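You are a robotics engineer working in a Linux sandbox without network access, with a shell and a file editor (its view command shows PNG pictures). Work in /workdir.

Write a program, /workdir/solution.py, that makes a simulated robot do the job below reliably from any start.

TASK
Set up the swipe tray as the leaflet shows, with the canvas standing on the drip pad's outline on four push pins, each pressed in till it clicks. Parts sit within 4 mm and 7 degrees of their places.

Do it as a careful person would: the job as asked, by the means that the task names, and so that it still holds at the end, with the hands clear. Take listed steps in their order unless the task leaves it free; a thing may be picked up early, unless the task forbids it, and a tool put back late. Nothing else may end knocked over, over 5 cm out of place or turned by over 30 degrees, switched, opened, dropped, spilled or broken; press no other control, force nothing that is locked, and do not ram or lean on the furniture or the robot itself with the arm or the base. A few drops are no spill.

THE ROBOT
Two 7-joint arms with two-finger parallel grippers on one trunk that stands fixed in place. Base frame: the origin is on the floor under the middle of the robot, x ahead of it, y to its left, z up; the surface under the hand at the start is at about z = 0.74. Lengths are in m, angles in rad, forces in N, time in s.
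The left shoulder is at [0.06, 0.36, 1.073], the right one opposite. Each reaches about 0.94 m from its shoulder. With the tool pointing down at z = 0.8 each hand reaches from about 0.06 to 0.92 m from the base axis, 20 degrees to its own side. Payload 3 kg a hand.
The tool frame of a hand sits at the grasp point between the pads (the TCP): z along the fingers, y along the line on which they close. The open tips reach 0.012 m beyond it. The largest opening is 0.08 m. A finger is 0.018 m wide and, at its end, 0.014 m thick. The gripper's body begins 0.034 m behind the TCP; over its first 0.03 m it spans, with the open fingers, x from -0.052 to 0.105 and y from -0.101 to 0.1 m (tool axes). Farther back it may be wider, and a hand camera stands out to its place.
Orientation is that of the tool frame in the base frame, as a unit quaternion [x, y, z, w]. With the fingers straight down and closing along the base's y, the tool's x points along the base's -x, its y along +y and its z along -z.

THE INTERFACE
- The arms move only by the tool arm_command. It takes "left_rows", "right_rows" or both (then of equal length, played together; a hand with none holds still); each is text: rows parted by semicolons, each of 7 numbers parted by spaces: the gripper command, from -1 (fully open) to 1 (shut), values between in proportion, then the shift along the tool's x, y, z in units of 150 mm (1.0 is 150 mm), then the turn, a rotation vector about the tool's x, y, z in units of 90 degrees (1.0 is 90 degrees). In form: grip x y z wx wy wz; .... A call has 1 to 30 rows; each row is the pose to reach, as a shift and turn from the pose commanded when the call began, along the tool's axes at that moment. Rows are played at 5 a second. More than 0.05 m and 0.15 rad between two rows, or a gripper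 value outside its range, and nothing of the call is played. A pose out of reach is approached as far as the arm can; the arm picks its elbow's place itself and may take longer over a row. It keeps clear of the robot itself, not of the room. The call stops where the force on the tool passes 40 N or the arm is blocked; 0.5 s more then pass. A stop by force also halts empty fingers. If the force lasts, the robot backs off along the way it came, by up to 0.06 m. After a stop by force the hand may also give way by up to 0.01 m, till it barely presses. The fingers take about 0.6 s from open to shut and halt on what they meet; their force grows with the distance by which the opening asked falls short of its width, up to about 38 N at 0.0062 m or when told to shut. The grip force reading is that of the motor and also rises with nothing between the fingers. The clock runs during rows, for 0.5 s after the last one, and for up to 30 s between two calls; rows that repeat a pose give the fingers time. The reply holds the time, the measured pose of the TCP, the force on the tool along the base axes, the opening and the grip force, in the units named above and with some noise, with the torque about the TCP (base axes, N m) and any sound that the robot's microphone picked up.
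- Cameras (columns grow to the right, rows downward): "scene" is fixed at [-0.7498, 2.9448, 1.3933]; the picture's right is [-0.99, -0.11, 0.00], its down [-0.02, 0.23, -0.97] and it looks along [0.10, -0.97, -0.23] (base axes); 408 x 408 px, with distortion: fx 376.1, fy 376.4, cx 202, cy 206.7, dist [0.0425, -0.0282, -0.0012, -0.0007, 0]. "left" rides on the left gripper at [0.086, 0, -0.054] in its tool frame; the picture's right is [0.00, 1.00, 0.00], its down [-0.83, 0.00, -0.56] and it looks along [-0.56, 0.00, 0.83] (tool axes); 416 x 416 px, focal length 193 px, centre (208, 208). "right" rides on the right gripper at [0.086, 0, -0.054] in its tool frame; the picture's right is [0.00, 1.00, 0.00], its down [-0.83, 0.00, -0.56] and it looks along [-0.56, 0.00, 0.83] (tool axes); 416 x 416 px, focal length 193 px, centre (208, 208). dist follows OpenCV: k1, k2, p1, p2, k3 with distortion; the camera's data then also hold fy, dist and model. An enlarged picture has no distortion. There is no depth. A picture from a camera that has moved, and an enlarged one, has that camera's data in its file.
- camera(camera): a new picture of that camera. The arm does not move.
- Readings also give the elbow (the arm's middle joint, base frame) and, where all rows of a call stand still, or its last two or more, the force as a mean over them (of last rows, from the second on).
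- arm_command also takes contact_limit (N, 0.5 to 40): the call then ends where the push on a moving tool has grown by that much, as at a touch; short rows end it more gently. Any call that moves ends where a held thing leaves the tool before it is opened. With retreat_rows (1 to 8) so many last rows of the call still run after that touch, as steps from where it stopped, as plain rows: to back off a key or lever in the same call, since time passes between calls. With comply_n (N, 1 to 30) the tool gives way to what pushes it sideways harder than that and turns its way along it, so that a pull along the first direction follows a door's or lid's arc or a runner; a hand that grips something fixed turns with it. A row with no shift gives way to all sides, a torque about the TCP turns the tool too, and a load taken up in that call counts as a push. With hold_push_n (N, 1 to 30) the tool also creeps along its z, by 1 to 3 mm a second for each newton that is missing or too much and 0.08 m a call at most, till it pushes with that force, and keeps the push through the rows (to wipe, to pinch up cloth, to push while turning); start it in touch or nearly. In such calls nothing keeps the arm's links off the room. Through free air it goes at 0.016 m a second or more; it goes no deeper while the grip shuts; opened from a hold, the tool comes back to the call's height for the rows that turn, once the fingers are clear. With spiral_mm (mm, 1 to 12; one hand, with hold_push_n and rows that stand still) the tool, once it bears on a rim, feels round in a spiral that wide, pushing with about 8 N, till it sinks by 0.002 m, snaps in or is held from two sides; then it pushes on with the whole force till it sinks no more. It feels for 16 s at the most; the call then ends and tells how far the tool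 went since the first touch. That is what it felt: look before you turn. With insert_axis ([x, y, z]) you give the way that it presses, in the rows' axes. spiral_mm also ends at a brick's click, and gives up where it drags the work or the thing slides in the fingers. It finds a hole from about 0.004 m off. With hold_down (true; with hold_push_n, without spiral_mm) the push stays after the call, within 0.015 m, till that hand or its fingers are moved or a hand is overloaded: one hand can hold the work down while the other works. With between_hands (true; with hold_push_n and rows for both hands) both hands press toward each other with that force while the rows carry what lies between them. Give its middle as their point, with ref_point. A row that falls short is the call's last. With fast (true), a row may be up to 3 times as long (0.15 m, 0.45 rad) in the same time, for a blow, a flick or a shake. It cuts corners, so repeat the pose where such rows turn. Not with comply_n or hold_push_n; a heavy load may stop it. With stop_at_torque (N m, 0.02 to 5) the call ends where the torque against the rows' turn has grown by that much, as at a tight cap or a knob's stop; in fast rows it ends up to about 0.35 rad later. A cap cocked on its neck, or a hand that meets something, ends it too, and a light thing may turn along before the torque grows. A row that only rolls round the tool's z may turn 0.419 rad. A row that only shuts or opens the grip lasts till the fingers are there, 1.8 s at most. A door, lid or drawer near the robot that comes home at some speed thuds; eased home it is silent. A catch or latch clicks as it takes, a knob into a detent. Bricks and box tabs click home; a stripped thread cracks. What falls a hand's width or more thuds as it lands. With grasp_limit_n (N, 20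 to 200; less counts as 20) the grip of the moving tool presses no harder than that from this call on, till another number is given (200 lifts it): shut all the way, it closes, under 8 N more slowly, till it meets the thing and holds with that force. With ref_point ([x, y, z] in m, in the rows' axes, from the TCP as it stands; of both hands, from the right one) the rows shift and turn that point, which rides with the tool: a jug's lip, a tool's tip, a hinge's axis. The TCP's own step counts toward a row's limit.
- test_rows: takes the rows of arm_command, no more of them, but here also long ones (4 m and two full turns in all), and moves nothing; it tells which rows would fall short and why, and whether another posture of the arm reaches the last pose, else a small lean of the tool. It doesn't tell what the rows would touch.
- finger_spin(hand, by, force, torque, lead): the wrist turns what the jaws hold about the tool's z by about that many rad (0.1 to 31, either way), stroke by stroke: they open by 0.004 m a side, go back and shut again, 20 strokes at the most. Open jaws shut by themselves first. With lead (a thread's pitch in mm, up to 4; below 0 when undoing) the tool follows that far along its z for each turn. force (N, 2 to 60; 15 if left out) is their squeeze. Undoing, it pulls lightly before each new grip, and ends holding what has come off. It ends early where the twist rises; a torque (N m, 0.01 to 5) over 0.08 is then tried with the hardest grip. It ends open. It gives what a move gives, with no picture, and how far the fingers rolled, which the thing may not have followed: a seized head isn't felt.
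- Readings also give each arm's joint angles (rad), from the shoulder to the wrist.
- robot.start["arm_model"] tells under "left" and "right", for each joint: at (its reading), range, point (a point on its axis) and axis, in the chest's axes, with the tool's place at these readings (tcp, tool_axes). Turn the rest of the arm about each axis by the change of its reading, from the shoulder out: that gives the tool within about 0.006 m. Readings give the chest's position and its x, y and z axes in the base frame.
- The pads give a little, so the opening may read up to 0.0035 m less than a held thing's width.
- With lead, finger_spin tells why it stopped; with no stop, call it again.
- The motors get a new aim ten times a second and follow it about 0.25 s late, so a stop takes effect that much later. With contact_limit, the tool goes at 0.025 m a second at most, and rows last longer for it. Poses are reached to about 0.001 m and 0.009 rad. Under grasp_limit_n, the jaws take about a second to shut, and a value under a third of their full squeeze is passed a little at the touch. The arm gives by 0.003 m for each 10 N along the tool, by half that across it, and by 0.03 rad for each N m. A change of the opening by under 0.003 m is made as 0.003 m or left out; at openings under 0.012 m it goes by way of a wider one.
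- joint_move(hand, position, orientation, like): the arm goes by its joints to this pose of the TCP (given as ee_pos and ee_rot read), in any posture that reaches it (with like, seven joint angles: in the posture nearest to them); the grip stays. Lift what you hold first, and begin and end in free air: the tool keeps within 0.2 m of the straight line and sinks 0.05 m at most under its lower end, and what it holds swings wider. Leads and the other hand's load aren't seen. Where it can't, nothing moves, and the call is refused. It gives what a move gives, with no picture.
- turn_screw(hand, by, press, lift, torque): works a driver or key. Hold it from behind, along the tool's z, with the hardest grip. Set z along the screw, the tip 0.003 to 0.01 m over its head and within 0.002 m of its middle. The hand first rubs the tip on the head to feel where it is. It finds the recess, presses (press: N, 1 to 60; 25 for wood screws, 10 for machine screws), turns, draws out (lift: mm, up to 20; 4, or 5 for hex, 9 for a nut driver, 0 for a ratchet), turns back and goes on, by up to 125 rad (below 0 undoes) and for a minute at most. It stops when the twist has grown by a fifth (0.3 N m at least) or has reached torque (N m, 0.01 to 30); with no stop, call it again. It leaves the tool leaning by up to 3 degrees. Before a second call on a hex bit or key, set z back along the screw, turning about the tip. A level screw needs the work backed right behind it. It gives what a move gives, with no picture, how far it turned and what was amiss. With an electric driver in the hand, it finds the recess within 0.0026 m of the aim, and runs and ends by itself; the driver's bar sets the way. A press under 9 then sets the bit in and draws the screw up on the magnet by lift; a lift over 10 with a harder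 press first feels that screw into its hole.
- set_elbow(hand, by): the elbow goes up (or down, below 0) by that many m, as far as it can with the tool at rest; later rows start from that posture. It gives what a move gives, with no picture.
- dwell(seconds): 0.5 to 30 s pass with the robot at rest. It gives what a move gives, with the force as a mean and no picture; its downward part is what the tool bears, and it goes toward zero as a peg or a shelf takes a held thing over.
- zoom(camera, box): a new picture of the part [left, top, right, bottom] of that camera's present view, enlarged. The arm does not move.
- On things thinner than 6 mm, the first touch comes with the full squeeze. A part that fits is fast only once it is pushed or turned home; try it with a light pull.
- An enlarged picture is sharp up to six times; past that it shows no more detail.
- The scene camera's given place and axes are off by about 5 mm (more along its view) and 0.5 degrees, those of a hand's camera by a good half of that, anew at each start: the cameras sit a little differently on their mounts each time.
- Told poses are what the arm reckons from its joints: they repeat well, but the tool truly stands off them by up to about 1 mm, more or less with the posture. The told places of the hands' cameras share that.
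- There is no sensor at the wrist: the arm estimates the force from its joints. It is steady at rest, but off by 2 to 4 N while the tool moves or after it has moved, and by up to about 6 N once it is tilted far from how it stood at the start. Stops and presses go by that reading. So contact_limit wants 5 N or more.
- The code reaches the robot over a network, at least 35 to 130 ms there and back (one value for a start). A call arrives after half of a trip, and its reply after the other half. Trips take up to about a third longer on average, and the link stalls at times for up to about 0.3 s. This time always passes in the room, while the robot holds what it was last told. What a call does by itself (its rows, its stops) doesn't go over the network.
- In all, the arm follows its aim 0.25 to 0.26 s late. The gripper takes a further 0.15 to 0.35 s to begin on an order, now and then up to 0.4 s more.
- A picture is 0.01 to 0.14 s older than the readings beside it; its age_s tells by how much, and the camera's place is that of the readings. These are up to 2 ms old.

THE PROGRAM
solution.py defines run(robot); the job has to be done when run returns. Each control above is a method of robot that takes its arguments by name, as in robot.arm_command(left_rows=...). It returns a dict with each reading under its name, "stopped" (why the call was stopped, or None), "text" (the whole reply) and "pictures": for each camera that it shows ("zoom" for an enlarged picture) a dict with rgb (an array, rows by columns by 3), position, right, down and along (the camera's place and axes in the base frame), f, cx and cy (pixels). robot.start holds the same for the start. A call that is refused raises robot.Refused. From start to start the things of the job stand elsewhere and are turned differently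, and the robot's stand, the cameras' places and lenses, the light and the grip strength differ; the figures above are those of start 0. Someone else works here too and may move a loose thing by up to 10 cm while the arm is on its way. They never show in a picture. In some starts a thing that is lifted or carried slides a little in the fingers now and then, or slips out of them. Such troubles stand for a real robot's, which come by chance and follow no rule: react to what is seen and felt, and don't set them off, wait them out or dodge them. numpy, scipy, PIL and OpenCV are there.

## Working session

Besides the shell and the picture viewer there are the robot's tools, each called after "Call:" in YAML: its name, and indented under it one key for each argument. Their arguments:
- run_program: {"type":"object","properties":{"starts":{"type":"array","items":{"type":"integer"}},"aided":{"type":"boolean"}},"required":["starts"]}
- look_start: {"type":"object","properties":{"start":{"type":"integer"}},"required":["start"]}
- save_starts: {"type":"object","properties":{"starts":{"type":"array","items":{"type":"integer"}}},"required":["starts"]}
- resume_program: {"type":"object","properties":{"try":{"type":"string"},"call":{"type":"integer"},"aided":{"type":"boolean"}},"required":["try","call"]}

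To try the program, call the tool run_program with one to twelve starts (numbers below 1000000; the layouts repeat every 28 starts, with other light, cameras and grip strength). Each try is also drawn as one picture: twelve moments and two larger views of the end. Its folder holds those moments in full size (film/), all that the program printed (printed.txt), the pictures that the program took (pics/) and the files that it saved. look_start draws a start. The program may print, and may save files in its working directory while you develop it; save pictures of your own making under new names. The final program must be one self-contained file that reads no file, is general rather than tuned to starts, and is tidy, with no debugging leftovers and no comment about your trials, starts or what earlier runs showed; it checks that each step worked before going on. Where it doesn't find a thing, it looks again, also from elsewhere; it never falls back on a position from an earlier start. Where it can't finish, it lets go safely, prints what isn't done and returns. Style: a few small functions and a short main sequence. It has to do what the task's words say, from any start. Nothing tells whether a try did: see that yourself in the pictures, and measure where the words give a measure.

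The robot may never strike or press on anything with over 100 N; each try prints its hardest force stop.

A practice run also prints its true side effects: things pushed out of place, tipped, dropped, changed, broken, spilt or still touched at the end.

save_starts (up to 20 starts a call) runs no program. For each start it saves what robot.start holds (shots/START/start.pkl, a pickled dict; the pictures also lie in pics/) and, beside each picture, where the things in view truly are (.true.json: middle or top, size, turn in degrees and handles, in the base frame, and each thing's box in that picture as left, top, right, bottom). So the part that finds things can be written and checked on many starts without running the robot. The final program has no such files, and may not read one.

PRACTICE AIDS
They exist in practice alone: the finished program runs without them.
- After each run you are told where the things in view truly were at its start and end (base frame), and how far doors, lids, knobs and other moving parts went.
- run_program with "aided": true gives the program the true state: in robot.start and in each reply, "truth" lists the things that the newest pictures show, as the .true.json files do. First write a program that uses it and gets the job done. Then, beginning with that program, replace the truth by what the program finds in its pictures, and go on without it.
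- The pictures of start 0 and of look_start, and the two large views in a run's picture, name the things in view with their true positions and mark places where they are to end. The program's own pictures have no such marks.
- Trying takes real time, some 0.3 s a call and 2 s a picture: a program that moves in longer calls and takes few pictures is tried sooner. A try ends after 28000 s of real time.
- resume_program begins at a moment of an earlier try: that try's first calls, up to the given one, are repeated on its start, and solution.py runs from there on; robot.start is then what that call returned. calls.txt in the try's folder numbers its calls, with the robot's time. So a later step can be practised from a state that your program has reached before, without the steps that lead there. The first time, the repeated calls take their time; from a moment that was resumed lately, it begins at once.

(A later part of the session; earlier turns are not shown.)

```bash
cd /workdir; ls; ls dev; wc -l dev/p[0-9]*.py; cat dev/b.sh dev/rs.sh; cat dev/p1_core.py dev/p2_shapes.py
```

```text
__pycache__
dev
dev_bak_021
dev_bak_026
pics
runs
shots
solution.py
start0
b.sh
base.py
cal0.py
dbg.py
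ed.py
ev.py
lay.py
layouts.pkl
layouts.py
lg.py
mock.py
p1_core.py
p2_shapes.py
p3_sight.py
p4_arm.py
p4b_ground.py
p5_things.py
p6_scene.py
p7_handle.py
p8_steps.py
p9_main.py
rs.sh
st.py
stub.py
sv.py
t1.py
t2.py
t3.py
vw.py
x_drop.py
x_once.py
  101 dev/p1_core.py
  124 dev/p2_shapes.py
  296 dev/p3_sight.py
  251 dev/p4_arm.py
   56 dev/p4b_ground.py
  187 dev/p5_things.py
  264 dev/p6_scene.py
  341 dev/p7_handle.py
  251 dev/p8_steps.py
   41 dev/p9_main.py
 1912 total
#!/bin/sh
cd /workdir; cat dev/p[0-9]*.py dev/dbg.py "$@" > solution.py; python3 -m py_compile solution.py
#!/bin/sh
# rs.sh RUN CALL 'python statements using scene' : build a solution that resumes from a saved state
cd /workdir; python3 - "$@" <<'P'
import sys,glob,base64
run,call,code=sys.argv[1:4]
b=base64.b64encode(open(glob.glob(f'runs/{run}*')[0]+'/s%04d.pkl'%int(call),'rb').read())
open('/tmp/x_resume.py','w').write(f'''
def run(robot):
    import base64
    robot = Counted(robot); CALLS[0] = {call}
    scene = load_state(robot, pickle.loads(base64.b64decode({b!r})))
'''+''.join('    '+l+'\n' for l in code.split('\n')))
P
dev/b.sh dev/x_once.py /tmp/x_resume.py
"""Set up the swipe tray: pins into the canvas, canvas onto the pad, pots, card and stylus."""
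import contextlib
import functools
import itertools
import math

import cv2
import numpy as np
from scipy import ndimage, optimize, spatial
from scipy.spatial.transform import Rotation

X, Y, Z = np.eye(3)
DOWN = np.diag([-1.0, 1.0, -1.0])


# ---------------------------------------------------------------- geometry

class Trouble(Exception):
    """A step went otherwise than planned."""


class OutOfReach(Trouble):
    """An arm cannot get to where it was sent."""


def unit(v):
    v = np.asarray(v, float)
    return v / np.maximum(np.linalg.norm(v, axis=-1, keepdims=True), 1e-12)


def turn(axis, degrees):
    return Rotation.from_rotvec(unit(axis) * np.radians(degrees)).as_matrix()


def angle(a, b):
    return np.degrees(np.arccos(np.clip(unit(a) @ unit(b), -1, 1)))


def pose(position=(0, 0, 0), axes=np.eye(3)):
    matrix = np.eye(4)
    matrix[:3, :3], matrix[:3, 3] = axes, position
    return matrix


def twist(values):
    """The pose given by a shift and a rotation vector."""
    return pose(values[:3], Rotation.from_rotvec(values[3:6]).as_matrix())


def untwist(frame):
    return np.r_[frame[:3, 3], Rotation.from_matrix(frame[:3, :3]).as_rotvec()]


def inverse(frame):
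    return pose(-frame[:3, :3].T @ frame[:3, 3], frame[:3, :3].T)


def apply(frame, points):
    return np.asarray(points, float) @ frame[:3, :3].T + frame[:3, 3]


def shifted(frame, shift):
    return pose(frame[:3, 3] + shift, frame[:3, :3])


def heading(frame):
    return np.degrees(np.arctan2(frame[1, 0], frame[0, 0]))


def apart(first, second, metres, degrees):
    """Whether two frames differ by more than that."""
    off = untwist(inverse(first) @ second)
    return np.linalg.norm(off[:3]) > metres or np.degrees(np.linalg.norm(off[3:])) > degrees


def midway(first, second):
    return first @ twist(untwist(inverse(first) @ second) / 2)


def between(start, end, step=0.04, degrees=7.5):
    """Poses along the straight way from start (left out) to end."""
    way = untwist(inverse(start) @ end)
    count = max(np.linalg.norm(way[:3]) / step, np.degrees(np.linalg.norm(way[3:])) / degrees, 1)
    return [start @ twist(way * part) for part in np.linspace(0, 1, int(np.ceil(count)) + 1)[1:]]


def mm(*values):
    return np.array(values, float) / 1000


def aligning(source, target):
    """The least rotation that takes one direction to another."""
    return Rotation.align_vectors([target], [source])[0].as_matrix()


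def grid(*ranges):
    return np.stack(np.meshgrid(*ranges, indexing="ij"), -1).reshape(-1, len(ranges))


def spaced(low, high, step):
    return np.linspace(low, high, int(np.ceil((high - low) / step - 1e-6)) + 1)


# ---------------------------------------------------------------- shapes (given in mm)

class Block:
    """A box, by its extent along x, y and z."""

    def __init__(self, *spans):
        self.low, self.high = mm(*spans).T

    def holds(self, points):
        return np.all((points > self.low) & (points < self.high), -1)

    def surface(self, step):
        sides = [spaced(low, high, step) for low, high in zip(self.low, self.high)]
        return np.concatenate([grid(*sides[:k], sides[k][[0, -1]], *sides[k + 1:]) for k in range(3)])

    def curves(self, eye):
        ends = list(zip(self.low, self.high))
        lines = [grid(*ends[:k], spaced(*ends[k], 0.004)[1:-1], *ends[k + 1:]) for k in range(3)]
        return np.concatenate(lines), np.repeat(np.eye(3), [len(line) for line in lines], 0)


class Ridge(Block):
    """A box that narrows along x to a ridge at x = 0."""

    def surface(self, step):
        points = super().surface(step)
        points[:, 0] *= 1 - points[:, 2] / self.high[2]
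        return points


class Rounded(Block):
    """A box swollen by a radius, which rounds its edges."""

    def __init__(self, *spans, radius):
        super().__init__(*spans)
        self.radius = radius / 1000

    def holds(self, points, slack=0):
        return np.linalg.norm(points - np.clip(points, self.low, self.high), axis=-1) < self.radius - slack

    def surface(self, step):
        points = super().surface(step)
        return points + self.radius * unit((points >= self.high) * 1.0 - (points <= self.low))

    def curves(self, eye):
        points, tangents = super().curves(eye)
        out = self.radius * unit(np.cross(tangents, points - eye))
        points, tangents = joined((points + out, tangents), (points - out, tangents))
        outside = ~self.holds(points, 1e-6)
        return points[outside], tangents[outside]


class Lathe:
    """A solid of revolution about z, by heights and radii."""

    def __init__(self, *profile, at=(0, 0)):
        self.heights, self.radii = mm(*profile).T
        self.at = mm(*at, 0)

    def holds(self, points):
        points = points - self.at
        return np.hypot(points[..., 0], points[..., 1]) < np.interp(points[..., 2], self.heights, self.radii, -1, -1)

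    def surface(self, step):
        corners = np.c_[np.r_[0, self.radii, 0], np.r_[self.heights[0], self.heights, self.heights[-1]]]
        profile = np.concatenate([a + np.outer(spaced(0, 1, step / (np.linalg.norm(b - a) + 1e-9)), b - a)
                                  for a, b in zip(corners, corners[1:])])
        return self.at + np.concatenate([ring(r, h, int(6.3 * r / step) + 3)[0] for r, h in profile])

    def curves(self, eye):
        """The rims, and the lines along which the flanks turn away from the eye."""
        eye = eye - self.at
        found = [ring(r, h, int(2600 * r)) for r, h in zip(self.radii, self.heights)]
        for h, rise, r, flare in zip(self.heights, np.diff(self.heights), self.radii, np.diff(self.radii)):
            cosine = (r + flare / rise * (eye[2] - h)) / np.hypot(eye[0], eye[1])
            parts = spaced(0, 1, 0.002 / np.hypot(rise, flare))[1:-1, None]
            for sign in (-1, 1) if abs(cosine) < 1 else ():
                bearing = np.arctan2(eye[1], eye[0]) + sign * np.arccos(cosine)
                out = np.array([np.cos(bearing), np.sin(bearing), 0])
                line = flare * out + rise * Z
                found.append((r * out + h * Z + parts * line, unit(line) + 0 * parts))
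        points, tangents = map(np.concatenate, zip(*found))
        return points + self.at, tangents


def ring(radius, height, count, at=(0, 0)):
    """Points on a level circle with their tangents, clockwise from above."""
    bearing = np.linspace(0, 2 * np.pi, count, endpoint=False)
    out = np.c_[np.cos(bearing), np.sin(bearing), 0 * bearing]
    return radius * out + [*at, height], np.cross(out, Z)


def polygon(corners, step=0.008):
    """Points along a closed line with their tangents."""
    corners = np.asarray(corners, float)
    sides = [(a + np.outer(spaced(0, 1, step / np.linalg.norm(b - a))[1:-1], b - a), unit(b - a))
             for a, b in zip(corners, np.roll(corners, -1, 0))]
    return np.concatenate([p for p, _ in sides]), np.concatenate([t + 0 * p for p, t in sides])


def rectangle(xs, ys, height, step=0.008):
    return polygon(mm(*[(xs[i], ys[j], height) for i, j in ((0, 0), (0, 1), (1, 1), (1, 0))]), step)


def joined(*curves):
    return tuple(map(np.concatenate, zip(*curves)))


def skin_of(solids, step):
    return np.concatenate([solid.surface(step) for solid in solids])


def hand_blocks(opening):
    """The gripper in its tool frame: the fingers first, then the body with its cameras."""
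    fingers = []
    for inner, outer, wide, zs in ((0, 15, 9, (-8, 11.3)), (5, 21, 10, (-17, -8)), (10, 26.5, 11, (-37, -17))):
        inner, outer = inner + 500 * opening + 0.01, outer + 500 * opening
        fingers += [Block((-wide, wide), ys, zs) for ys in ((inner, outer), (-outer, -inner))]
    body = [Block((-21, 21), (-104, 104), (-115, -36)), Block((-52, -28), (-17, 17), (-86, -48)),
            Block((20, 80), (-6, 6), (-102, -70)), Block((76, 99), (-14, 14), (-86, -52)),
            Block((99, 111), (-14, 14), (-82, -63)), Lathe((-265, 50), (-110, 46))]
    return fingers, body
```

```bash
cd /workdir; cat dev/p3_sight.py dev/p4_arm.py
```

```text
# ---------------------------------------------------------------- pictures

class View:
    """A picture with its camera, and a mask of what the hand leaves free."""

    def __init__(self, picture, mount, balance=1):
        self.rgb = np.asarray(picture["rgb"] * balance, np.float32)
        axes = np.column_stack([picture[name] for name in ("right", "down", "along")])
        self.told = pose(picture["position"], Rotation.from_matrix(axes).as_matrix())
        self.frame = self.told @ mount
        self.focal = picture["f"]
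        self.centre = np.array([picture["cx"], picture["cy"]]) - 0.5
        self.free = np.ones(self.rgb.shape[:2], np.uint8)
        self.blurred, self.trust, self.screen = {}, 10, None

    @property
    def eye(self):
        return self.frame[:3, 3]

    def pixels(self, points):
        local = (np.asarray(points) - self.eye) @ self.frame[:3, :3]
        return self.centre + self.focal * local[..., :2] / np.maximum(local[..., 2:], 0.002)

    def screened(self, points):
        """Which points lie behind the things on the view's map, if it has one."""
        if not self.screen:
            return np.zeros(len(points), bool)
        rays = points[:, None] + mm(*range(0, 60, 3))[:, None] * unit(self.eye - points)[:, None]
        return np.any(self.screen.height(rays) > np.maximum(rays[..., 2], self.screen.table + 0.014) + 0.002, 1)

    def hide(self, points):
        """Mask the convex outline of these points."""
        cv2.fillConvexPoly(self.free, cv2.convexHull(np.round(self.pixels(points)).astype(np.int32)), 0)
        self.blurred = {}

    def hide_hand(self, tool, opening):
        fingers, body = hand_blocks(opening)
        for block in fingers + body[:1]:
            self.hide(apply(tool, block.surface(1)))

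    def colours(self, points, blur=0):
        """The colours seen at points in the room; NaN where they are hidden or outside."""
        blur = round(2 * blur) / 2
        if blur not in self.blurred:
            image = cv2.GaussianBlur(self.rgb, (0, 0), blur) if blur else self.rgb
            self.blurred[blur] = np.where(self.free[..., None], image, np.float32(np.nan))
        flat = self.pixels(points).reshape(-1, 2).astype(np.float32)
        padded = np.resize(flat, (len(flat) // 2048 + 1, 2048, 2))
        found = cv2.remap(self.blurred[blur], padded, None, cv2.INTER_LINEAR, borderValue=(np.nan,) * 4)
        return found.reshape(-1, 3)[:len(flat)].reshape(np.shape(points))


def share(first, second, floor=25):
    return (first - second) / (first + second + floor)


def green(rgb):
    r, g, b = np.moveaxis(rgb, -1, 0)
    return np.clip(5 * np.minimum(share(g, r) - 0.03, 1.5 * share(g, b)), 0, 1)


def red(rgb):
    r, g, b = np.moveaxis(rgb, -1, 0)
    return np.clip(6 * (share(r, g) - 0.2), 0, 1) * np.clip(3 - 8 * share(g, b), 0, 1)


def purple(rgb):
    r, g, b = np.moveaxis(rgb, -1, 0)
    return np.clip(10 * np.minimum(share(b, g), 2 * share(r, g)), 0, 1)


def painted(paint):
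    """A feature: how much a colour is like this glossy paint, in light or in shade, or under some glare."""
    def likeness(rgb, colour):
        shade = np.clip(rgb @ colour / (colour @ colour), 0.65, 1.35)[..., None] * colour
        spread = 0.03 + np.std(colour) / np.mean(colour) / 3
        return np.exp(-np.sum((rgb - shade) ** 2, -1) / np.sum(shade ** 2, -1) / spread ** 2)

    glaring = np.hypot(paint, 45)
    return lambda rgb: np.maximum(likeness(rgb, paint), 0.8 * likeness(rgb, glaring))


def wooden(rgb):
    return 6 * share(rgb[..., 0], rgb[..., 2])


def bluish(rgb):
    return -wooden(rgb)


def bright(rgb):
    return np.log(rgb.mean(-1) + 10)


def dark(rgb):
    return -bright(rgb)


def edge_of(feature):
    """A cue: the feature is stronger inside an edge than outside."""
    return lambda inner, middle, outer: feature(inner) - feature(outer)


def line_of(feature):
    """A cue: the feature is stronger on a line than on both its sides."""
    return lambda inner, middle, outer: feature(middle) - np.maximum(feature(inner), feature(outer))


def any_edge(inner, middle, outer):
    return 4 * np.linalg.norm(share(inner, outer), axis=-1)


class Model:
    """What a thing looks like: solids whose outline shows by a cue, and marks that show by their own.

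    A hollow thing gives the solids that it truly consists of as its walls."""

    def __init__(self, solids, cue=None, marks=(), walls=None):
        self.solids, self.cue, self.marks = solids, cue, marks
        self.skin, self.shell = skin_of(walls or solids, 0.002), skin_of(solids, 0.005)
        self.hull = self.shell[spatial.ConvexHull(self.shell).vertices]
        self.radius = np.linalg.norm(self.hull, axis=1).max()

    def outline(self, eye):
        """The points of the silhouette with their outward normals, and those of the creases within it."""
        points, tangents = joined(*[solid.curves(eye) for solid in self.solids])
        rays = unit(points - eye)
        normals = unit(np.cross(tangents, rays))
        depths = 2 * self.radius * np.linspace(-1, 1, 41) ** 3
        along = points[:, None] + depths[:, None] * rays[:, None]
        outer, inner = (np.any([solid.holds(along + side * normals[:, None]) for solid in self.solids], 0)
                        for side in (0.0003, -0.0003))
        border = outer.any(1) != inner.any(1)
        crease = ~border & ~(outer & inner)[:, depths < -0.0005].any(1)
        normals = np.where(inner.any(1)[:, None], normals, -normals)
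        return (points[border], normals[border]), (points[crease], normals[crease])

    def edges(self, frame, view, fine=False):
        """For each cue the points to look at, their normals across the line of sight, and its width."""
        eye = apply(inverse(frame), view.eye)
        found = []
        if self.cue:
            border, creases = self.outline(eye)
            found = [(*joined(border, creases), any_edge, 0) if fine else (*border, self.cue, 0)]
        for (points, tangents), cue, width in self.marks if eye[2] > 0 or not self.cue else ():
            found.append((points, unit(np.cross(tangents, points - eye)), cue, width))
        return [(apply(frame, points), normals @ frame[:3, :3].T, cue, width)
                for points, normals, cue, width in found if len(points)]


def trace(view, points, normals, cue, width, reach):
    """How far along each normal the cue is strongest, and how strong it is there (NaN where hidden)."""
    pixel = np.linalg.norm(points.mean(0) - view.eye) / view.focal
    step = max(reach / 16, pixel / 4)
    gap = int(np.ceil(max(width, 1.3 * pixel, reach / 8) / step))
    count = max(int(reach / step), 3)
    offsets = step * np.arange(-count - gap, count + gap + 1)
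    colours = view.colours(points[:, None] + offsets[:, None] * normals[:, None])
    colours = ndimage.convolve1d(colours, np.ones(gap | 1) / (gap | 1), axis=1, mode="nearest")
    response = cue(colours[:, :-2 * gap], colours[:, gap:-gap], colours[:, 2 * gap:])
    hidden = np.isnan(response[:, count - 1:count + 2]).any(1)
    response, offsets = np.nan_to_num(response), offsets[gap:-gap]
    best = (response / (response.max(1, keepdims=True) + 0.3) * (1 - 0.4 * (offsets / reach) ** 2)).argmax(1)
    strength = response[np.arange(len(best)), best]
    near = np.abs(np.arange(len(offsets)) - best[:, None]) <= gap
    weights = near * np.maximum(response - 0.6 * strength[:, None], 0) + 1e-9
    return weights @ offsets / weights.sum(1), np.where(hidden, np.nan, strength)


def observe(model, frame, view, reach):
    """The model's edges in a view: points, normals, how far off they show and how clearly.

    Every fourth point behind a known thing stays in as unseen, or a model would gain by hiding."""
    found = []
    for points, normals, cue, width in model.edges(frame, view, fine=reach < 0.0012):
        offsets, strength = trace(view, points, normals, cue, width, reach)
        screened = view.screened(points)
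        seen = ~np.isnan(strength) & (~screened | (np.arange(len(points)) % 4 == 0))
        weights = np.clip(5 * strength - 0.25, 0, 1) * ~screened
        found.append((points[seen], normals[seen], offsets[seen], weights[seen]))
    return joined(*found)


def levers(points, normals, frame):
    """How far points move along their normals for a small shift and turn of a frame that carries them."""
    return np.c_[normals, np.cross(points - frame[:3, 3], normals)]


def nudged(frame, change):
    return pose(frame[:3, 3] + change[:3], twist(change)[:3, :3] @ frame[:3, :3])


def robust_solve(rows, offsets, weights, scale, stiffness):
    change = np.zeros(rows.shape[1])
    for spread in scale * np.array([2, 1, 0.7, 0.5, 0.4]):
        trust = weights / (1 + ((offsets - rows @ change) / spread) ** 2) ** 2
        change = np.linalg.solve(rows.T @ (rows * trust[:, None]) + np.diag(stiffness), rows.T @ (trust * offsets))
    return change


FREE = np.array([1, 1, 1, 1e-4, 1e-4, 1e-4]) * 0.02
LEVEL = FREE + [0, 0, 0, 1e6, 1e6, 0]
FLAT = LEVEL + [0, 0, 1e6, 0, 0, 0]
STIFF = np.repeat([8, 0.006], 3)
COARSE, FINE = (4, 3, 2, 1.5), (1.1, 1, 0.7)


def fit(model, frame, views, reaches, stiffness=FREE):
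    """Move a model onto its edges in the views; gives its frame and the share of its edges that agree.

    Each view may slip a little against the others, as the arm's told poses do."""
    slips, trusts = np.zeros((len(views), 3)), np.repeat([view.trust for view in views], 3)
    for reach in mm(*reaches):
        found = []
        for own, slip, view in zip(np.eye(len(views)), slips, views):
            points, normals, offsets, weights = observe(model, shifted(frame, slip), view, reach)
            found.append((np.c_[levers(points, normals, frame), np.kron(own, normals)], offsets, weights))
        rows, offsets, weights = joined(*found)
        change = robust_solve(rows, offsets, weights, reach / 2, np.r_[stiffness, trusts])
        frame, slips = nudged(frame, change), slips + change[6:].reshape(-1, 3)
    agree = weights * np.exp(-((offsets - rows @ change) / (0.4 * reach)) ** 2)
    return frame, agree.sum() / max(len(agree), 30)


def slide(model, frame, view, reaches):
    """A flat fit in one far view, rated by a free one, which allows for the camera's own error."""
    frame = fit(model, frame, [view], reaches, FLAT)[0]
    return frame, fit(model, frame, [view], (reaches[-1], 0.85 * reaches[-1]))[1]


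def refit(model, frame, view, reaches):
    """A flat fit in one view, with the agreement in the direction where the edges agree least."""
    frame, agreement = fit(model, frame, [view], reaches, FLAT + STIFF / 4)
    _, normals, offsets, weights = observe(model, frame, view, 0.002)
    facing = (normals @ ring(1, 0, 24)[0].T) ** 2
    return frame, min(agreement, *((weights * (np.abs(offsets) < 0.001)) @ facing + 4) / (facing.sum(0) + 4))


def scores(model, frame, shifts, views, slack):
    """How well the model's edges show within slack of their places, for each shift of its frame."""
    total, count = 0, 1e-9
    for view in views:
        pixel = np.linalg.norm(frame[:3, 3] - view.eye) / view.focal
        for points, normals, cue, width in model.edges(frame, view, fine=slack < 0.0012):
            pick = slice(None, None, int(len(points) * slack / 0.12) + 1)
            spots, across = points[pick] + shifts[:, None], max(width, slack, pixel) * normals[pick]
            response = cue(*view.colours(np.array([spots - across, spots, spots + across]), 0.4 * slack / pixel))
            total = total + np.nansum(np.sqrt(np.clip(response, 0, 1)), 1)
            count = count + np.sum(np.where(np.isnan(response), 0.3, 1), 1)
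    return total / count + np.zeros(len(shifts))


def search(model, frames, shifts, views, slack):
    """Each frame at its best shift, the best of them first."""
    tables = [scores(model, frame, shifts, views, slack) for frame in frames]
    order = np.argsort([-table.max() for table in tables])
    return [shifted(frames[k], shifts[tables[k].argmax()]) for k in order]


def cube(step, count, depth=None):
    """Shifts on a lattice of step mm, count steps to each side."""
    depth = count if depth is None else depth
    return grid(*[np.arange(-n, n + 1) * step / 1000 for n in (count, count, depth)])


def turned(frame, yaws):
    return [pose(frame[:3, 3], turn(Z, yaw) @ frame[:3, :3]) for yaw in yaws]


def best_of(fits):
    return max(fits, key=lambda found: found[1])


def polish(model, frame, views, stiffness=FREE):
    """A fine fit that also tries the near neighbours of a frame, since edges that lie close are easily mistaken."""
    best = fit(model, frame, views, FINE, stiffness)
    loose = np.diag(stiffness < 1)[3:][stiffness[3:] < 1] * 0.002 / model.radius
    shifts = cube(1.2, 3, 3 * (stiffness[2] < 1))
    for _ in range(3):
        frames = [nudged(best[0], change) for change in (np.zeros(6), *loose, *-loose)]
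        starts = search(model, frames, shifts, views, 0.001)[:3]
        rival = best_of(fit(model, start, views, FINE, stiffness) for start in starts)
        if rival[1] < best[1] + 0.01:
            break
        best = rival
    return best


def locate(model, frames, shifts, views, stiffness=FREE):
    """The best fit from these frames and shifts, and its agreement. The first frame and level shifts get their chance."""
    starts = [frames[0], *search(model, frames, shifts[shifts[:, 2] == 0], views, 0.003)[:4],
              *search(model, frames, shifts, views, 0.003)[:5]]
    fits = sorted((fit(model, start, views, COARSE + FINE, stiffness) for start in starts), key=lambda found: -found[1])
    return best_of(polish(model, frame, views, stiffness) for frame, _ in fits[:2])


# ---------------------------------------------------------------- the arms

HIGH_POSTURE = np.array([0, 0, 0, 1.9, 0, 1.2, 0])


class Chain:
    """The kinematics of one arm, for many postures at once."""

    def __init__(self, model, chest):
        self.zero = np.array(model["at"])
        self.low, self.high = np.array(model["range"]).T
        self.low[3] = 0.55
        self.points = np.array(model["point"]) + chest
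        self.axes = unit(model["axis"])
        axes = Rotation.from_matrix(np.array(model["tool_axes"]).T).as_matrix()
        self.tool = pose(np.array(model["tcp"]) + chest, axes)

    def forward(self, postures):
        """The tool's poses, and a point on each joint's axis with that axis."""
        frame = np.tile(np.eye(4), (len(postures), 1, 1))
        points, axes = [], []
        for point, axis, by in zip(self.points, self.axes, (postures - self.zero).T):
            points.append(frame[:, :3, :3] @ point + frame[:, :3, 3])
            axes.append(frame[:, :3, :3] @ axis)
            cross = np.cross(np.eye(3), axis)
            joint = np.tile(np.eye(4), (len(postures), 1, 1))
            joint[:, :3, :3] += np.sin(by)[:, None, None] * cross + (1 - np.cos(by))[:, None, None] * (cross @ cross)
            joint[:, :3, 3] = point - joint[:, :3, :3] @ point
            frame = frame @ joint
        return frame @ self.tool, np.stack(points, 1), np.stack(axes, 1)

    def solve(self, goals, seeds, steps=40):
        """Postures for the goal poses, found from the seeds, and whether each reaches its goal."""
        postures = np.array(seeds, float)
        middle, half = (self.low + self.high) / 2, (self.high - self.low) / 2
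        for left in range(steps, -1, -1):
            tools, points, axes = self.forward(postures)
            spin = Rotation.from_matrix(goals[..., :3, :3] @ tools[:, :3, :3].transpose(0, 2, 1)).as_rotvec()
            error = np.concatenate([goals[..., :3, 3] - tools[:, :3, 3], 0.3 * spin], 1)
            if not left:
                return postures, np.linalg.norm(error, axis=1) < 0.001
            jacobian = np.concatenate([np.cross(axes, tools[:, None, :3, 3] - points), 0.3 * axes], 2)
            ease = -0.25 * ((postures - middle) / half) ** 7 * (left > 3)
            error -= np.einsum("nji,nj->ni", jacobian, ease)
            weights = np.linalg.solve(jacobian.transpose(0, 2, 1) @ jacobian + 2e-4 * np.eye(6), error[..., None])
            change = (jacobian @ weights)[..., 0] + ease
            change /= np.maximum(1, np.abs(change).max(1, keepdims=True) / 0.35)
            postures = np.clip(postures + change, self.low + 0.08, self.high - 0.08)


class Arm:
    """One arm with its gripper and camera, moved in base coordinates."""

    def __init__(self, robot, side):
        self.robot, self.side, self.sign = robot, side, 1 if side == "left" else -1
        self.chain = Chain(robot.start["arm_model"][side], np.array(robot.start["chest position"]))
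        self.mount, self.balance = np.eye(4), 1
        self.opening = 0.08
        self.held = self.hold = self.dropped = None
        self.clicked = False
        self.read(robot.start)
        self.camera = inverse(self.tool) @ View(robot.start["pictures"][side], self.mount).told

    def read(self, reply):
        self.clicked |= "snap" in reply["text"] or "click" in reply["text"]
        axes = Rotation.from_quat(reply[self.side + "_ee_rot"]).as_matrix()
        self.tool = pose(reply[self.side + "_ee_pos"], axes)
        self.width = reply[self.side + "_grip_width"]
        self.force = np.array(reply[self.side + "_wrist_force"])
        self.posture = np.array(reply[self.side + "_joint angles"])
        if self.held:
            self.held.frame = self.tool @ self.hold
            if self.width < 0.002 or "left the tool" in reply["text"]:
                note('SLIP', self.held.name, self.held.frame, self.tool)
                self.dropped, self.held = self.held, None
                raise Trouble(f"the {self.dropped.name} has slipped out")
        return reply["stopped"]

    def rows(self, poses, openings=None):
        openings = [self.opening] * len(poses) if openings is None else openings
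        scale = np.repeat([0.15, np.pi / 2], 3)
        rows = [[1 - opening / 0.04, *(untwist(inverse(self.tool) @ frame) / scale)]
                for frame, opening in zip(poses, openings)]
        return "; ".join(" ".join(f"{value:.5f}" for value in row) for row in rows)

    def play(self, poses, openings=None, **options):
        """Run through the poses; tells why the arm was stopped, if it was."""
        openings = [self.opening] * len(poses) if openings is None else openings
        for first in range(0, len(poses), 30):
            part = slice(first, first + 30)
            rows = self.rows(poses[part], openings[part])
            self.opening = openings[part][-1]
            stopped = self.read(self.robot.arm_command(**{self.side + "_rows": rows}, **options))
            if stopped:
                return stopped
        return None

    def move(self, goal, step=0.04, **options):
        return self.play(between(self.tool, goal, step), **options)

    def grip(self, opening, **options):
        self.play([self.tool], [opening], **options)
        return self.width

    def take(self, thing, frame):
        """Note that a thing rides in the fingers, now at that frame."""
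        self.held, self.hold, thing.frame = thing, inverse(self.tool) @ frame, frame

    def swing(self, goal, posture, halvings=2):
        """Go by the joints to a pose in that posture; a way that is refused is tried in halves."""
        quaternion = Rotation.from_matrix(goal[:3, :3]).as_quat()
        try:
            self.read(self.robot.joint_move(hand=self.side, position=goal[:3, 3].tolist(),
                                            orientation=quaternion.tolist(), like=posture.tolist()))
        except self.robot.Refused:
            if not halvings:
                return self.reach(goal, metres=0.02)
            half = (self.posture + posture) / 2
            self.swing(self.chain.forward(half[None])[0][0], half, halvings - 1)
            self.swing(goal, posture, halvings - 1)

    def zoom(self, point, radius):
        """An enlarged picture of a ball round a point."""
        local = apply(inverse(self.tool @ self.camera @ self.mount), point)
        depth = max(local[2], 0.02)
        half = int(np.clip(193 * radius * np.linalg.norm(local) / depth ** 2, 35, 208))
        u, v = np.clip(208 + 193 * local[:2] / depth, half, 416 - half).astype(int).tolist()
        reply = self.robot.zoom(camera=self.side, box=[u - half, v - half, u + half, v + half])
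        view = View(reply["pictures"]["zoom"], self.mount, self.balance)
        view.hide_hand(self.tool, self.width)
        return view

    def aimed(self, point, distance, yaw, lean):
        """The tool's pose that sees a point clear of the fingers, the line of sight leaning by lean."""
        axes = turn(Z, yaw) @ turn(Y, 17 - lean) @ DOWN
        sight = turn(Z, yaw) @ turn(Y, -lean) @ -Z
        return pose(point - distance * sight - axes @ self.camera[:3, 3], axes)

    def postures(self, goals, ground):
        """The easiest posture for each goal and its cost, which is endless where there is none."""
        seeds = np.array([self.posture] + [[0, 0, 0, 2, 0, 1, roll] for roll in (-2.6, -0.8, 1)])
        found, reached = self.chain.solve(np.repeat(goals, len(seeds), 0), np.tile(seeds, (len(goals), 1)))
        strain = (2 * found - self.chain.low - self.chain.high) / (self.chain.high - self.chain.low)
        costs = 2 * (strain ** 12).sum(1) + 0.3 * (found[:, [2, 4]] ** 2).sum(1) ** 0.5
        costs += 0.1 * np.linalg.norm(found - self.posture, axis=1)
        costs = np.where(reached & ground.clears(self.links(found), 8, 0.008), costs, np.inf).reshape(len(goals), -1)
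        return found.reshape(len(goals), -1, 7)[np.arange(len(goals)), costs.argmin(1)], costs.min(1)

    def links(self, postures):
        """Points round the forearm and the wrist."""
        joints = self.chain.forward(postures)[1]
        centres = np.linspace(joints[:, 3], joints[:, 4], 6, axis=1)
        ball = 0.07 * unit(grid(*[(-1, 0, 1)] * 3))
        return (centres[:, :, None] + ball).reshape(len(postures), -1, 3)

    def bulk(self):
        """Points all over the hand and what it holds."""
        load = apply(self.hold, self.held.model.shell) if self.held else np.zeros((0, 3))
        return np.concatenate([*hand_points(round(self.width, 2)), load])

    def go(self, goals, ground, efforts=0):
        """Travel to the handiest of the goals."""
        goals = np.array(goals)
        postures, costs = self.postures(goals, ground)
        costs = np.where(ground.clears(carried(goals, self.bulk()), 2, 0), costs + efforts, np.inf)
        if not np.isfinite(costs.min()):
            raise OutOfReach(f"the {self.side} arm does not reach that far")
        self.travel(goals[costs.argmin()], postures[costs.argmin()], ground)

    def crossing(self, ends, postures, ground):
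        """The two ends of a way, raised until the arm can swing between them over all things; None if it cannot."""
        ends, postures = np.array(ends), np.array(postures)
        for level in ends[:, 2, 3].min() + mm(0, 20, 45, 80, 130, 190, 260, 340):
            raised = np.array([shifted(end, max(level - end[2, 3], 0) * Z) for end in ends])
            found, reached = self.chain.solve(raised, postures)
            reached &= raised[:, 2, 3] > ends[:, 2, 3]
            ends[reached], postures[reached] = raised[reached], found[reached]
            way = np.linspace(*postures, 40)
            swept = np.concatenate([carried(self.chain.forward(way)[0], self.bulk()), self.links(way)], 1)
            if ground.clears(swept, 16, 0.016).all():
                return ends, postures[1]
        return None

    def travel(self, goal, posture, ground):
        """Go to the goal over the top of all things: up, across by the joints, and down."""
        for halts in ([], [HIGH_POSTURE]):
            postures = np.array([self.posture, *halts, posture])
            ends = [self.tool, *self.chain.forward(postures)[0][1:-1], goal]
            legs = [self.crossing(ends[k:k + 2], postures[k:k + 2], ground) for k in range(len(ends) - 1)]
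            if all(legs):
                break
        else:
            raise OutOfReach(f"the {self.side} arm finds no free way")
        for (start, end), posture in legs:
            self.reach(start, metres=0.02)
            self.swing(end, posture)
        self.reach(goal)

    def skimming(self, tools, ground):
        """The heights at which these poses let the hand and its load pass closely over all things."""
        points = carried(tools, self.bulk())
        return tools[:, 2, 3] + (ground.height(points, 8) - points[..., 2]).max(1) + 0.008 + self.held.model.radius / 10

    def hovering(self, tool, ground):
        return shifted(tool, (self.skimming(tool[None], ground)[0] - tool[2, 3]) * Z)

    def low_way(self, goal, posture, ground, via):
        """The harm that a fall could do on a low way by a via point, and the way's poses and rough postures."""
        corners = np.array([self.tool[:3, 3], via, goal[:3, 3]])
        marks = np.r_[0, np.cumsum(np.linalg.norm(np.diff(corners, axis=0), axis=1) + 1e-6)]
        spins = Rotation.from_matrix(self.chain.forward(np.linspace(self.posture, posture, 11))[0][:, :3, :3])
        count = int(max(marks[-1] / 0.01, 160 * (spins[:-1].inv() * spins[1:]).magnitude().max())) + 2
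        postures = np.linspace(self.posture, posture, count)
        tools = self.chain.forward(postures)[0]
        tools[0], tools[-1] = self.tool, goal
        tools[:, :3, 3] = np.transpose([np.interp(np.linspace(0, marks[-1], count), marks, along) for along in corners.T])
        ramps = 0.008 * np.maximum(np.abs(np.arange(count) - np.arange(count)[:, None]) - 1, 0)
        tools[:, 2, 3] = (self.skimming(tools, ground) - ramps).max(1)
        load = carried(tools @ self.hold, self.held.model.hull)
        falls = load[..., 2].min(1) - ground.height(load).mean(1)
        brink = np.exp(-np.maximum(load[..., 0].mean(1) - ground.edge, 0) / 0.06)
        return np.sum((falls + 0.01) ** 2 * (1 + 5 * brink)) + 0.01 * marks[-1], tools, postures

    def carry(self, goal, posture, ground):
        """Take the load to just above its goal, low over the table and away from its edge, where a fall does least."""
        start, way = self.tool[:3, 3], goal[:3, 3] - self.tool[:3, 3]
        vias = [start + part * way + aside * unit(np.cross(way, Z))
                for part, aside in grid((0.2, 0.5, 0.8), mm(*range(-160, 161, 40)))]
        hover = self.hovering(goal, ground)
        for _, tools, postures in sorted((self.low_way(goal, posture, ground, via) for via in vias), key=lambda w: w[0])[:8]:
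            postures, reached = self.chain.solve(tools, postures, steps=15)
            if reached.all() and ground.clears(self.links(postures), 8, 0.008).all():
                self.reach(tools[0])
                halts = [tools[0], *tools[2:-1:2], tools[-1], hover]
                note('carry', len(tools), np.array([tools[:, 2, 3].min(), tools[:, 2, 3].max(), goal[2, 3], hover[2, 3]]))
                if self.play([row for pair in zip(halts, halts[1:]) for row in between(*pair, degrees=8.4)]):
                    raise Trouble(f"the {self.side} hand has met something on its way")
                break
        if apart(self.tool, hover, 0.01, 5):
            note('carry by joints', self.tool, hover)
            self.travel(hover, posture, ground)

    def reach(self, goal, metres=0.003, **options):
        """Move straight to the goal, which has to be reached."""
        for _ in range(2):
            if apart(self.tool, goal, 0.002, 0.9) and self.move(goal, **options):
                break
        if apart(self.tool, goal, metres, 750 * metres):
            raise Trouble(f"the {self.side} hand was held up")
```

```bash
cd /workdir; cat dev/p4b_ground.py dev/p5_things.py
```

```text
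# ---------------------------------------------------------------- room to move

@functools.cache
def hand_points(opening):
    fingers, body = hand_blocks(opening)
    return skin_of(fingers, 0.004), skin_of(body, 0.01)


def carried(frames, points):
    return points @ frames[:, :3, :3].transpose(0, 2, 1) + frames[:, None, :3, 3]


def opening_for(width, margin):
    return np.minimum(width + (1.5 * margin + 4) / 1000, 0.08)


class Ground:
    """A map of the height of all things, in cells of 1 mm, widened by several margins (mm)."""
    CORNER, SIZE = np.array([0.0, -1.0]), np.array([1300, 2000])

    def __init__(self, things, table, edge):
        self.table, self.edge, heights = table, edge, np.full(self.SIZE, table, np.float32)
        for thing in things:
            points = apply(thing.frame, thing.model.skin).astype(np.float32)
            np.maximum.at(heights, self.cells(points), points[:, 2])
        self.layers = {}
        for margin in range(1, 17):
            shape = cv2.MORPH_RECT if margin % 2 else cv2.MORPH_CROSS
            heights = cv2.dilate(heights, cv2.getStructuringElement(shape, (3, 3)))
            if margin in (2, 4, 8, 16):
                self.layers[margin] = heights

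    def cells(self, points):
        cells = np.clip(((points[..., :2] - self.CORNER) * 1000).astype(int), 0, self.SIZE - 1)
        return cells[..., 0], cells[..., 1]

    def height(self, points, margin=2):
        return self.layers[margin][self.cells(points)]

    def clears(self, points, margin, above):
        return (points[..., 2] > self.height(points, margin) + above).all(-1)

    def room(self, tools, widths):
        """For each pose of a hand round a thing that wide: the margin left to its fingers, 0 if none."""
        fingers, body = hand_points(0)
        sides = np.sign(fingers[:, 1:2]) / 2
        room = np.zeros(len(tools), int)
        for trying in np.array_split(np.arange(len(tools)), len(tools) // 500 + 1):
            for margin in (2, 4, 8):
                spread = opening_for(widths[trying], margin)[:, None] * tools[trying, :3, 1]
                trying = trying[self.clears(carried(tools[trying], fingers) + sides * spread[:, None], margin, 0.0015)]
                trying = trying[self.clears(carried(tools[trying], body), 2 * margin, margin / 500)]
                room[trying] = margin
        return room


# ---------------------------------------------------------------- the things of the job
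# The board's frame has its origin in the middle of the pad's outline, with the wells toward +x.

TABLE, BOARD_TOP, TRAY_FLOOR, TABLE_EDGE = -12.8, -3.8, -0.8, -150
PAINTS = {"white": (190, 190, 190), "copper": (148, 82, 42), "teal": (18, 85, 108),
          "navy": (21, 30, 58), "umber": (56, 38, 24), "yellow": (190, 167, 10)}
WELLS = {colour: (143.5, 150 - 60 * k) for k, colour in enumerate(PAINTS)}
SLOT, TUBE = (0, 158), (0, -158)
CARD_HOLDER, STYLUS_HOLDER = (190, -265), (188, -361)
SOCKETS = [(168, y) for y in (234, 281, 328, 375)]
HOLES = [(x, y) for x in (-86.5, 86.5) for y in (-61, 61)]

OUTLINE = (rectangle((-81.1, 81.1), (-107.1, 107.1), 0), line_of(dark), 0.0022)
PAD = Model([Block((-90, 90), (-130, 130), (-1, 0))], marks=[OUTLINE])
BOARD = Model(
    [Block((-107, 223), (-410, 410), (TABLE, BOARD_TOP)), Block((-97, 183), (-190, 190), (BOARD_TOP, TRAY_FLOOR)),
     Block((-92, 92), (-130, 130), (TRAY_FLOOR, 0)),
     *[Block((x - 2, x + 2), (-190, 190), (0, 12)) for x in (-95, 181)],
     *[Block((-97, 183), (y - 2, y + 2), (0, 12)) for y in (-188, 188)],
     Block((-40, 40), (152.5, 163.5), (0, 22)), Lathe((0, 10), (45, 10), at=TUBE),
     Block((181, 197), (-292, -238), (BOARD_TOP, 12)), Lathe((BOARD_TOP, 10), (41, 10), at=STYLUS_HOLDER),
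     *[Lathe((0, 21.5), (14, 21.5), (14, 24.3), (0, 24.3), at=well) for well in WELLS.values()],
     *[Lathe((BOARD_TOP, 12.7), (9, 12.7), at=socket) for socket in SOCKETS]],
    marks=[OUTLINE, (rectangle((-92.5, 92.5), (-130, 130), 0), edge_of(bluish), 0),
           (rectangle((-107, 223), (-410, 410), BOARD_TOP, 0.016), edge_of(wooden), 0),
           (joined(*[ring(0.0229, 0.014, 16, mm(*well)) for well in WELLS.values()]), line_of(bright), 0.002)])
HOLE = Model([Block((-5, 5), (-5, 5), (-1, 0))], marks=[(ring(0.005, 0, 32), line_of(dark), 0.001)])
LEAFLET = Model([Ridge((-152, 42), (-212, 212), (0, 266))], marks=[
    (polygon(mm((-147, -210, 0), (-147, 210, 0), (0, 210, 265), (0, -210, 265)), 0.016), edge_of(bright), 0)])
LIMITS = Model([Block((-400, 400), (y - 2, y + 2), (699, 700)) for y in (-780, 900)])


class Part(Model):
    """A model of something to be handled.

    It rests on a level floor at its tilts, the handiest first, or stands at its perches on the board, and it is
    to end on one of its seats. Its loose grasps only serve to get it out of a tight place. A sighting that
    scores above sure is taken without looking further."""

    def __init__(self, *looks, tint, tilts, grasps, loose=(), perches=(), seats=(), round=True, squeeze=200, sure=0.55):
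        super().__init__(*looks)
        self.tint, self.tilts, self.round, self.squeeze = tint, tilts, round, squeeze
        self.perches, self.seats, self.sure = perches, seats, sure
        self.attitudes = np.concatenate([self.resting(tilt, 20 if self.radius < 0.04 else 10) for tilt in tilts])
        self.spins = np.array(turned(np.eye(4), range(0, 360, 15) if round else [0]))
        self.grasps, self.widths, self.efforts = map(np.array, zip(*[self.centred(*grasp) for grasp in [*grasps, *loose]]))
        self.firm = np.arange(len(self.grasps)) < len(grasps)

    def resting(self, tilt, step):
        """The part's frames at rest on the origin with that tilt, in every direction."""
        axes = turn(Y, tilt)
        frame = pose(-np.min(self.skin @ axes[2]) * Z, axes)
        return np.array(turned(frame, [0] if self.round and tilt % 180 == 0 else range(0, 360, step)))

    def pitched(self, degrees):
        """The easiest firm grasps that lie at this angle to the part's axis, and their width."""
        chosen = self.firm & (np.abs(self.grasps[:, 2, 2] + np.cos(np.radians(degrees))) < 0.001)
        chosen &= self.efforts == self.efforts[chosen].min()
        return self.grasps[chosen], self.widths[chosen].max()

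    def centred(self, tool, effort):
        """A grasp set midway on what lies between its pads, with the width of that."""
        x, y, z = apply(inverse(tool), self.skin).T
        y = y[(np.abs(x) < 0.009) & (np.abs(y) < 0.04) & (z > -0.008) & (z < 0.011)]
        return tool @ pose((y.min() + y.max()) / 2 * Y), np.ptp(y), effort


class Thing:
    """Something on the table, by its model and its frame."""

    def __init__(self, name, model, frame):
        self.name, self.model, self.frame = name, model, frame

    @property
    def place(self):
        return self.frame[:3, 3]

    @property
    def tilt(self):
        return angle(self.frame[:3, 2], Z)


def grasps_at(points, pitches, backs, rolls=(0,), yaw=0, effort=0):
    """Tool poses on points of a part with their effort: pitched, rolled, and drawn back by some mm."""
    return [(pose(mm(*point), turn(Z, yaw) @ turn(Y, pitch) @ DOWN @ turn(Z, roll)) @ pose(mm(0, 0, -back)),
             effort + (back / 12) ** 2 + (back / 11) ** 6)
            for point, pitch, back, roll in itertools.product(points, pitches, backs, rolls)]


def along_z(*heights):
    return [(0, 0, height) for height in heights]


def spares_point(tool):
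    """Whether the pads of a hand that grips a pin stay off its point."""
    x, y, z = apply(inverse(tool), mm(0, 0, -21.5))
    return abs(x) > 0.012 or abs(y) < 0.011 or z > 0.014


SIDEWAYS = (-120, -105, -90, -75, -60, 60, 75, 90, 105, 120)
PIN_HEAD = ((-11.5, 12.35), (-9.65, 12.35), (-6, 6), (3.5, 6), (7.4, 11.05), (10.35, 11.05), (11.5, 0.2))
PIN = Part([Lathe(*PIN_HEAD), Lathe((-21.5, 0.1), (-18, 1.1), (-11, 1.1))], edge_of(green), tint=green,
           tilts=(41, 94, 180), perches=[pose(mm(*socket, 20.5)) for socket in SOCKETS],
           grasps=grasps_at(along_z(8.9), (0, -5, 5, *range(10, 131, 10), *range(-130, 0, 10)), (0, 6.5))
           + grasps_at(along_z(-10.5), range(90, 271, 10), (4, 7.5), effort=0.5),
           loose=[grasp for grasp in grasps_at(along_z(0, -8, 8), SIDEWAYS, (7, 10.3, 14.2), range(-75, 91, 15))
                  if spares_point(grasp[0])])
CARD = Part([Rounded((-2, 2), (-32.5, 32.5), (22.5, 34.7), radius=2), Block((-0.6, 0.6), (-35, 35), (-38, 21))],
            edge_of(red), tint=red, tilts=(88,), round=False, seats=turned(pose(mm(*SLOT, 38)), (-90, 90)),
            perches=[slot @ pose(mm(0, along, 0)) for along in sorted(range(-66, 67, 6), key=abs)
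                     for slot in (pose(mm(*CARD_HOLDER, BOARD_TOP + 38)), pose(mm(*SLOT, 38), turn(Z, 90)))],
            grasps=grasps_at([(0, y, 29) for y in (0, -20, 20)], (0, *range(-45, 46, 10)), (0,), (0, 180), yaw=90)
            + grasps_at(along_z(29), (*range(30, 91, 10), *range(-90, -29, 10)), (10, 11), (0, 180), effort=5))
STYLUS = Part([Lathe((-65, 1), (-50, 4.35), (47.7, 4.35), (54.2, 1.4), (57, 1.4), (58, 3), (61, 4), (64, 2.6), (65, 0.2))],
              edge_of(purple), tint=purple, tilts=(90,), perches=[pose(mm(*STYLUS_HOLDER, 61.2))],
              seats=[pose(mm(*TUBE, 65))],
              grasps=grasps_at(along_z(35, 15), range(-90, 91, 10), (0, 9.5)))


def pot_model(paint, well):
    tint = painted(np.float32(paint))

    def cue(inner, middle, outer):
        return np.maximum(0.6 * (tint(inner) - tint(outer)), any_edge(inner, middle, outer))

    return Part([Lathe((-22.5, 17.7), (18, 23.2), (18.1, 25), (22.4, 25), (22.5, 22.2))], cue,
                tint=tint, tilts=(0, 80, 180), squeeze=20, sure=0.72,
                seats=[pose(mm(*well, TRAY_FLOOR + 22.5))], grasps=grasps_at(along_z(20), range(0, 360, 10), (0, 5)),
                loose=grasps_at(along_z(0), SIDEWAYS, (5,), (0, 90)))


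POTS = {f"{colour} pot": pot_model(paint, WELLS[colour]) for colour, paint in PAINTS.items()}
TRAY_PARTS = {**POTS, "card": CARD, "stylus": STYLUS}


@functools.cache
def canvas_model(pinned):
    """The canvas with pins in these holes. Its z axis points out of its back, its x axis along its length."""
    pins = [Lathe(*np.add(PIN_HEAD, (20, 0)), at=hole) for hole in pinned]
    solids = [Block((-101.5, 101.5), (-76, 76), (-8.5, 8.5)), *pins]
    walls = [*[Block((-101.5, 101.5), ys, (-8.5, 8.5)) for ys in ((-76, -50), (50, 76))],
             *[Block(xs, (-76, 76), (-8.5, 8.5)) for xs in ((-101.5, -75.5), (75.5, 101.5))],
             Block((-101.5, 101.5), (-76, 76), (-8.5, -6.5)), *pins]
    marks = [(rectangle((-96.5, 96.5), (-71, 71), 8.5), edge_of(wooden), 0),
             (rectangle((-75.5, 75.5), (-50, 50), 8.5, 0.004), edge_of(bluish), 0),
             *[(ring(0.005, 0.0085, 12, mm(*hole)), line_of(dark), 0.001) for hole in HOLES if hole not in pinned]]
    grasps = grasps_at(grid((-88.5, 88.5), (0, -20, 20), (0,)), (0,), (8,), (0, 180), yaw=90, effort=0.3)
    grasps += grasps_at(grid((0, -40, 40), (-63, 63), (0,)), (0,), (8,), (0, 180))
    part = Part(solids, any_edge, marks, walls, tint=lambda rgb: 1 - np.abs(wooden(rgb)), round=False, grasps=grasps,
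                tilts=(0, 180) if len(pinned) == len(HOLES) else (0,), sure=0.35)
    part.widths += 0.004
    return part


def fingertips():
    """The edges of the two open finger pads that the hand's own camera sees."""
    edges = [((8.8, 41.5, 10.25), (8.8, 47.5, 10.25), Z), ((8.8, 49.4, -3), (8.8, 49.4, 8), Y),
             ((-8.8, 41.5, -4.8), (-8.8, 46.5, -4.8), -Z), ((-8.8, 40.1, -3.5), (-8.8, 40.1, 0.5), -Y)]
    lines = [(np.linspace(mm(*start), mm(*end), 6) * mirror, np.tile(np.cross(out * mirror, X), (6, 1)))
             for start, end, out in edges for mirror in ([1, 1, 1], [1, -1, 1])]
    return Model([Block((-9, 9), (-50, 50), (-5, 10))], marks=[(joined(*lines), edge_of(dark), 0)])


FINGERTIPS = fingertips()


def solve_mount(pad, views, tool, fingers):
    """The true place of a camera on its mount, the pad's frame and the misfit, from views of the pad and the fingers."""
    mount = np.eye(4)
    for reach in mm(12, 8, 5, 3, 2, 1.5):
        found = []
        for view in views + [fingers]:
            view.frame = view.told @ mount
            if view is fingers:
                points, normals, offsets, weights = observe(FINGERTIPS, tool, view, min(reach, 0.008))
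                moves, weights = np.zeros((len(points), 6)), 400 * weights
            else:
                points, normals, offsets, weights = observe(PAD, pad, view, reach)
                moves = levers(points, normals, pad)
            turns = levers(points, normals, view.frame) @ np.kron(np.eye(2), view.frame[:3, :3])
            found.append((np.c_[-turns, moves], offsets, weights))
        rows, offsets, weights = joined(*found)
        change = robust_solve(rows, offsets, weights, max(reach, 0.003), np.r_[FREE, LEVEL])
        mount, pad = mount @ twist(change[:6]), nudged(pad, change[6:])
    return mount, pad, np.sqrt(np.average((offsets - rows @ change) ** 2, weights=weights + 1e-9))
```

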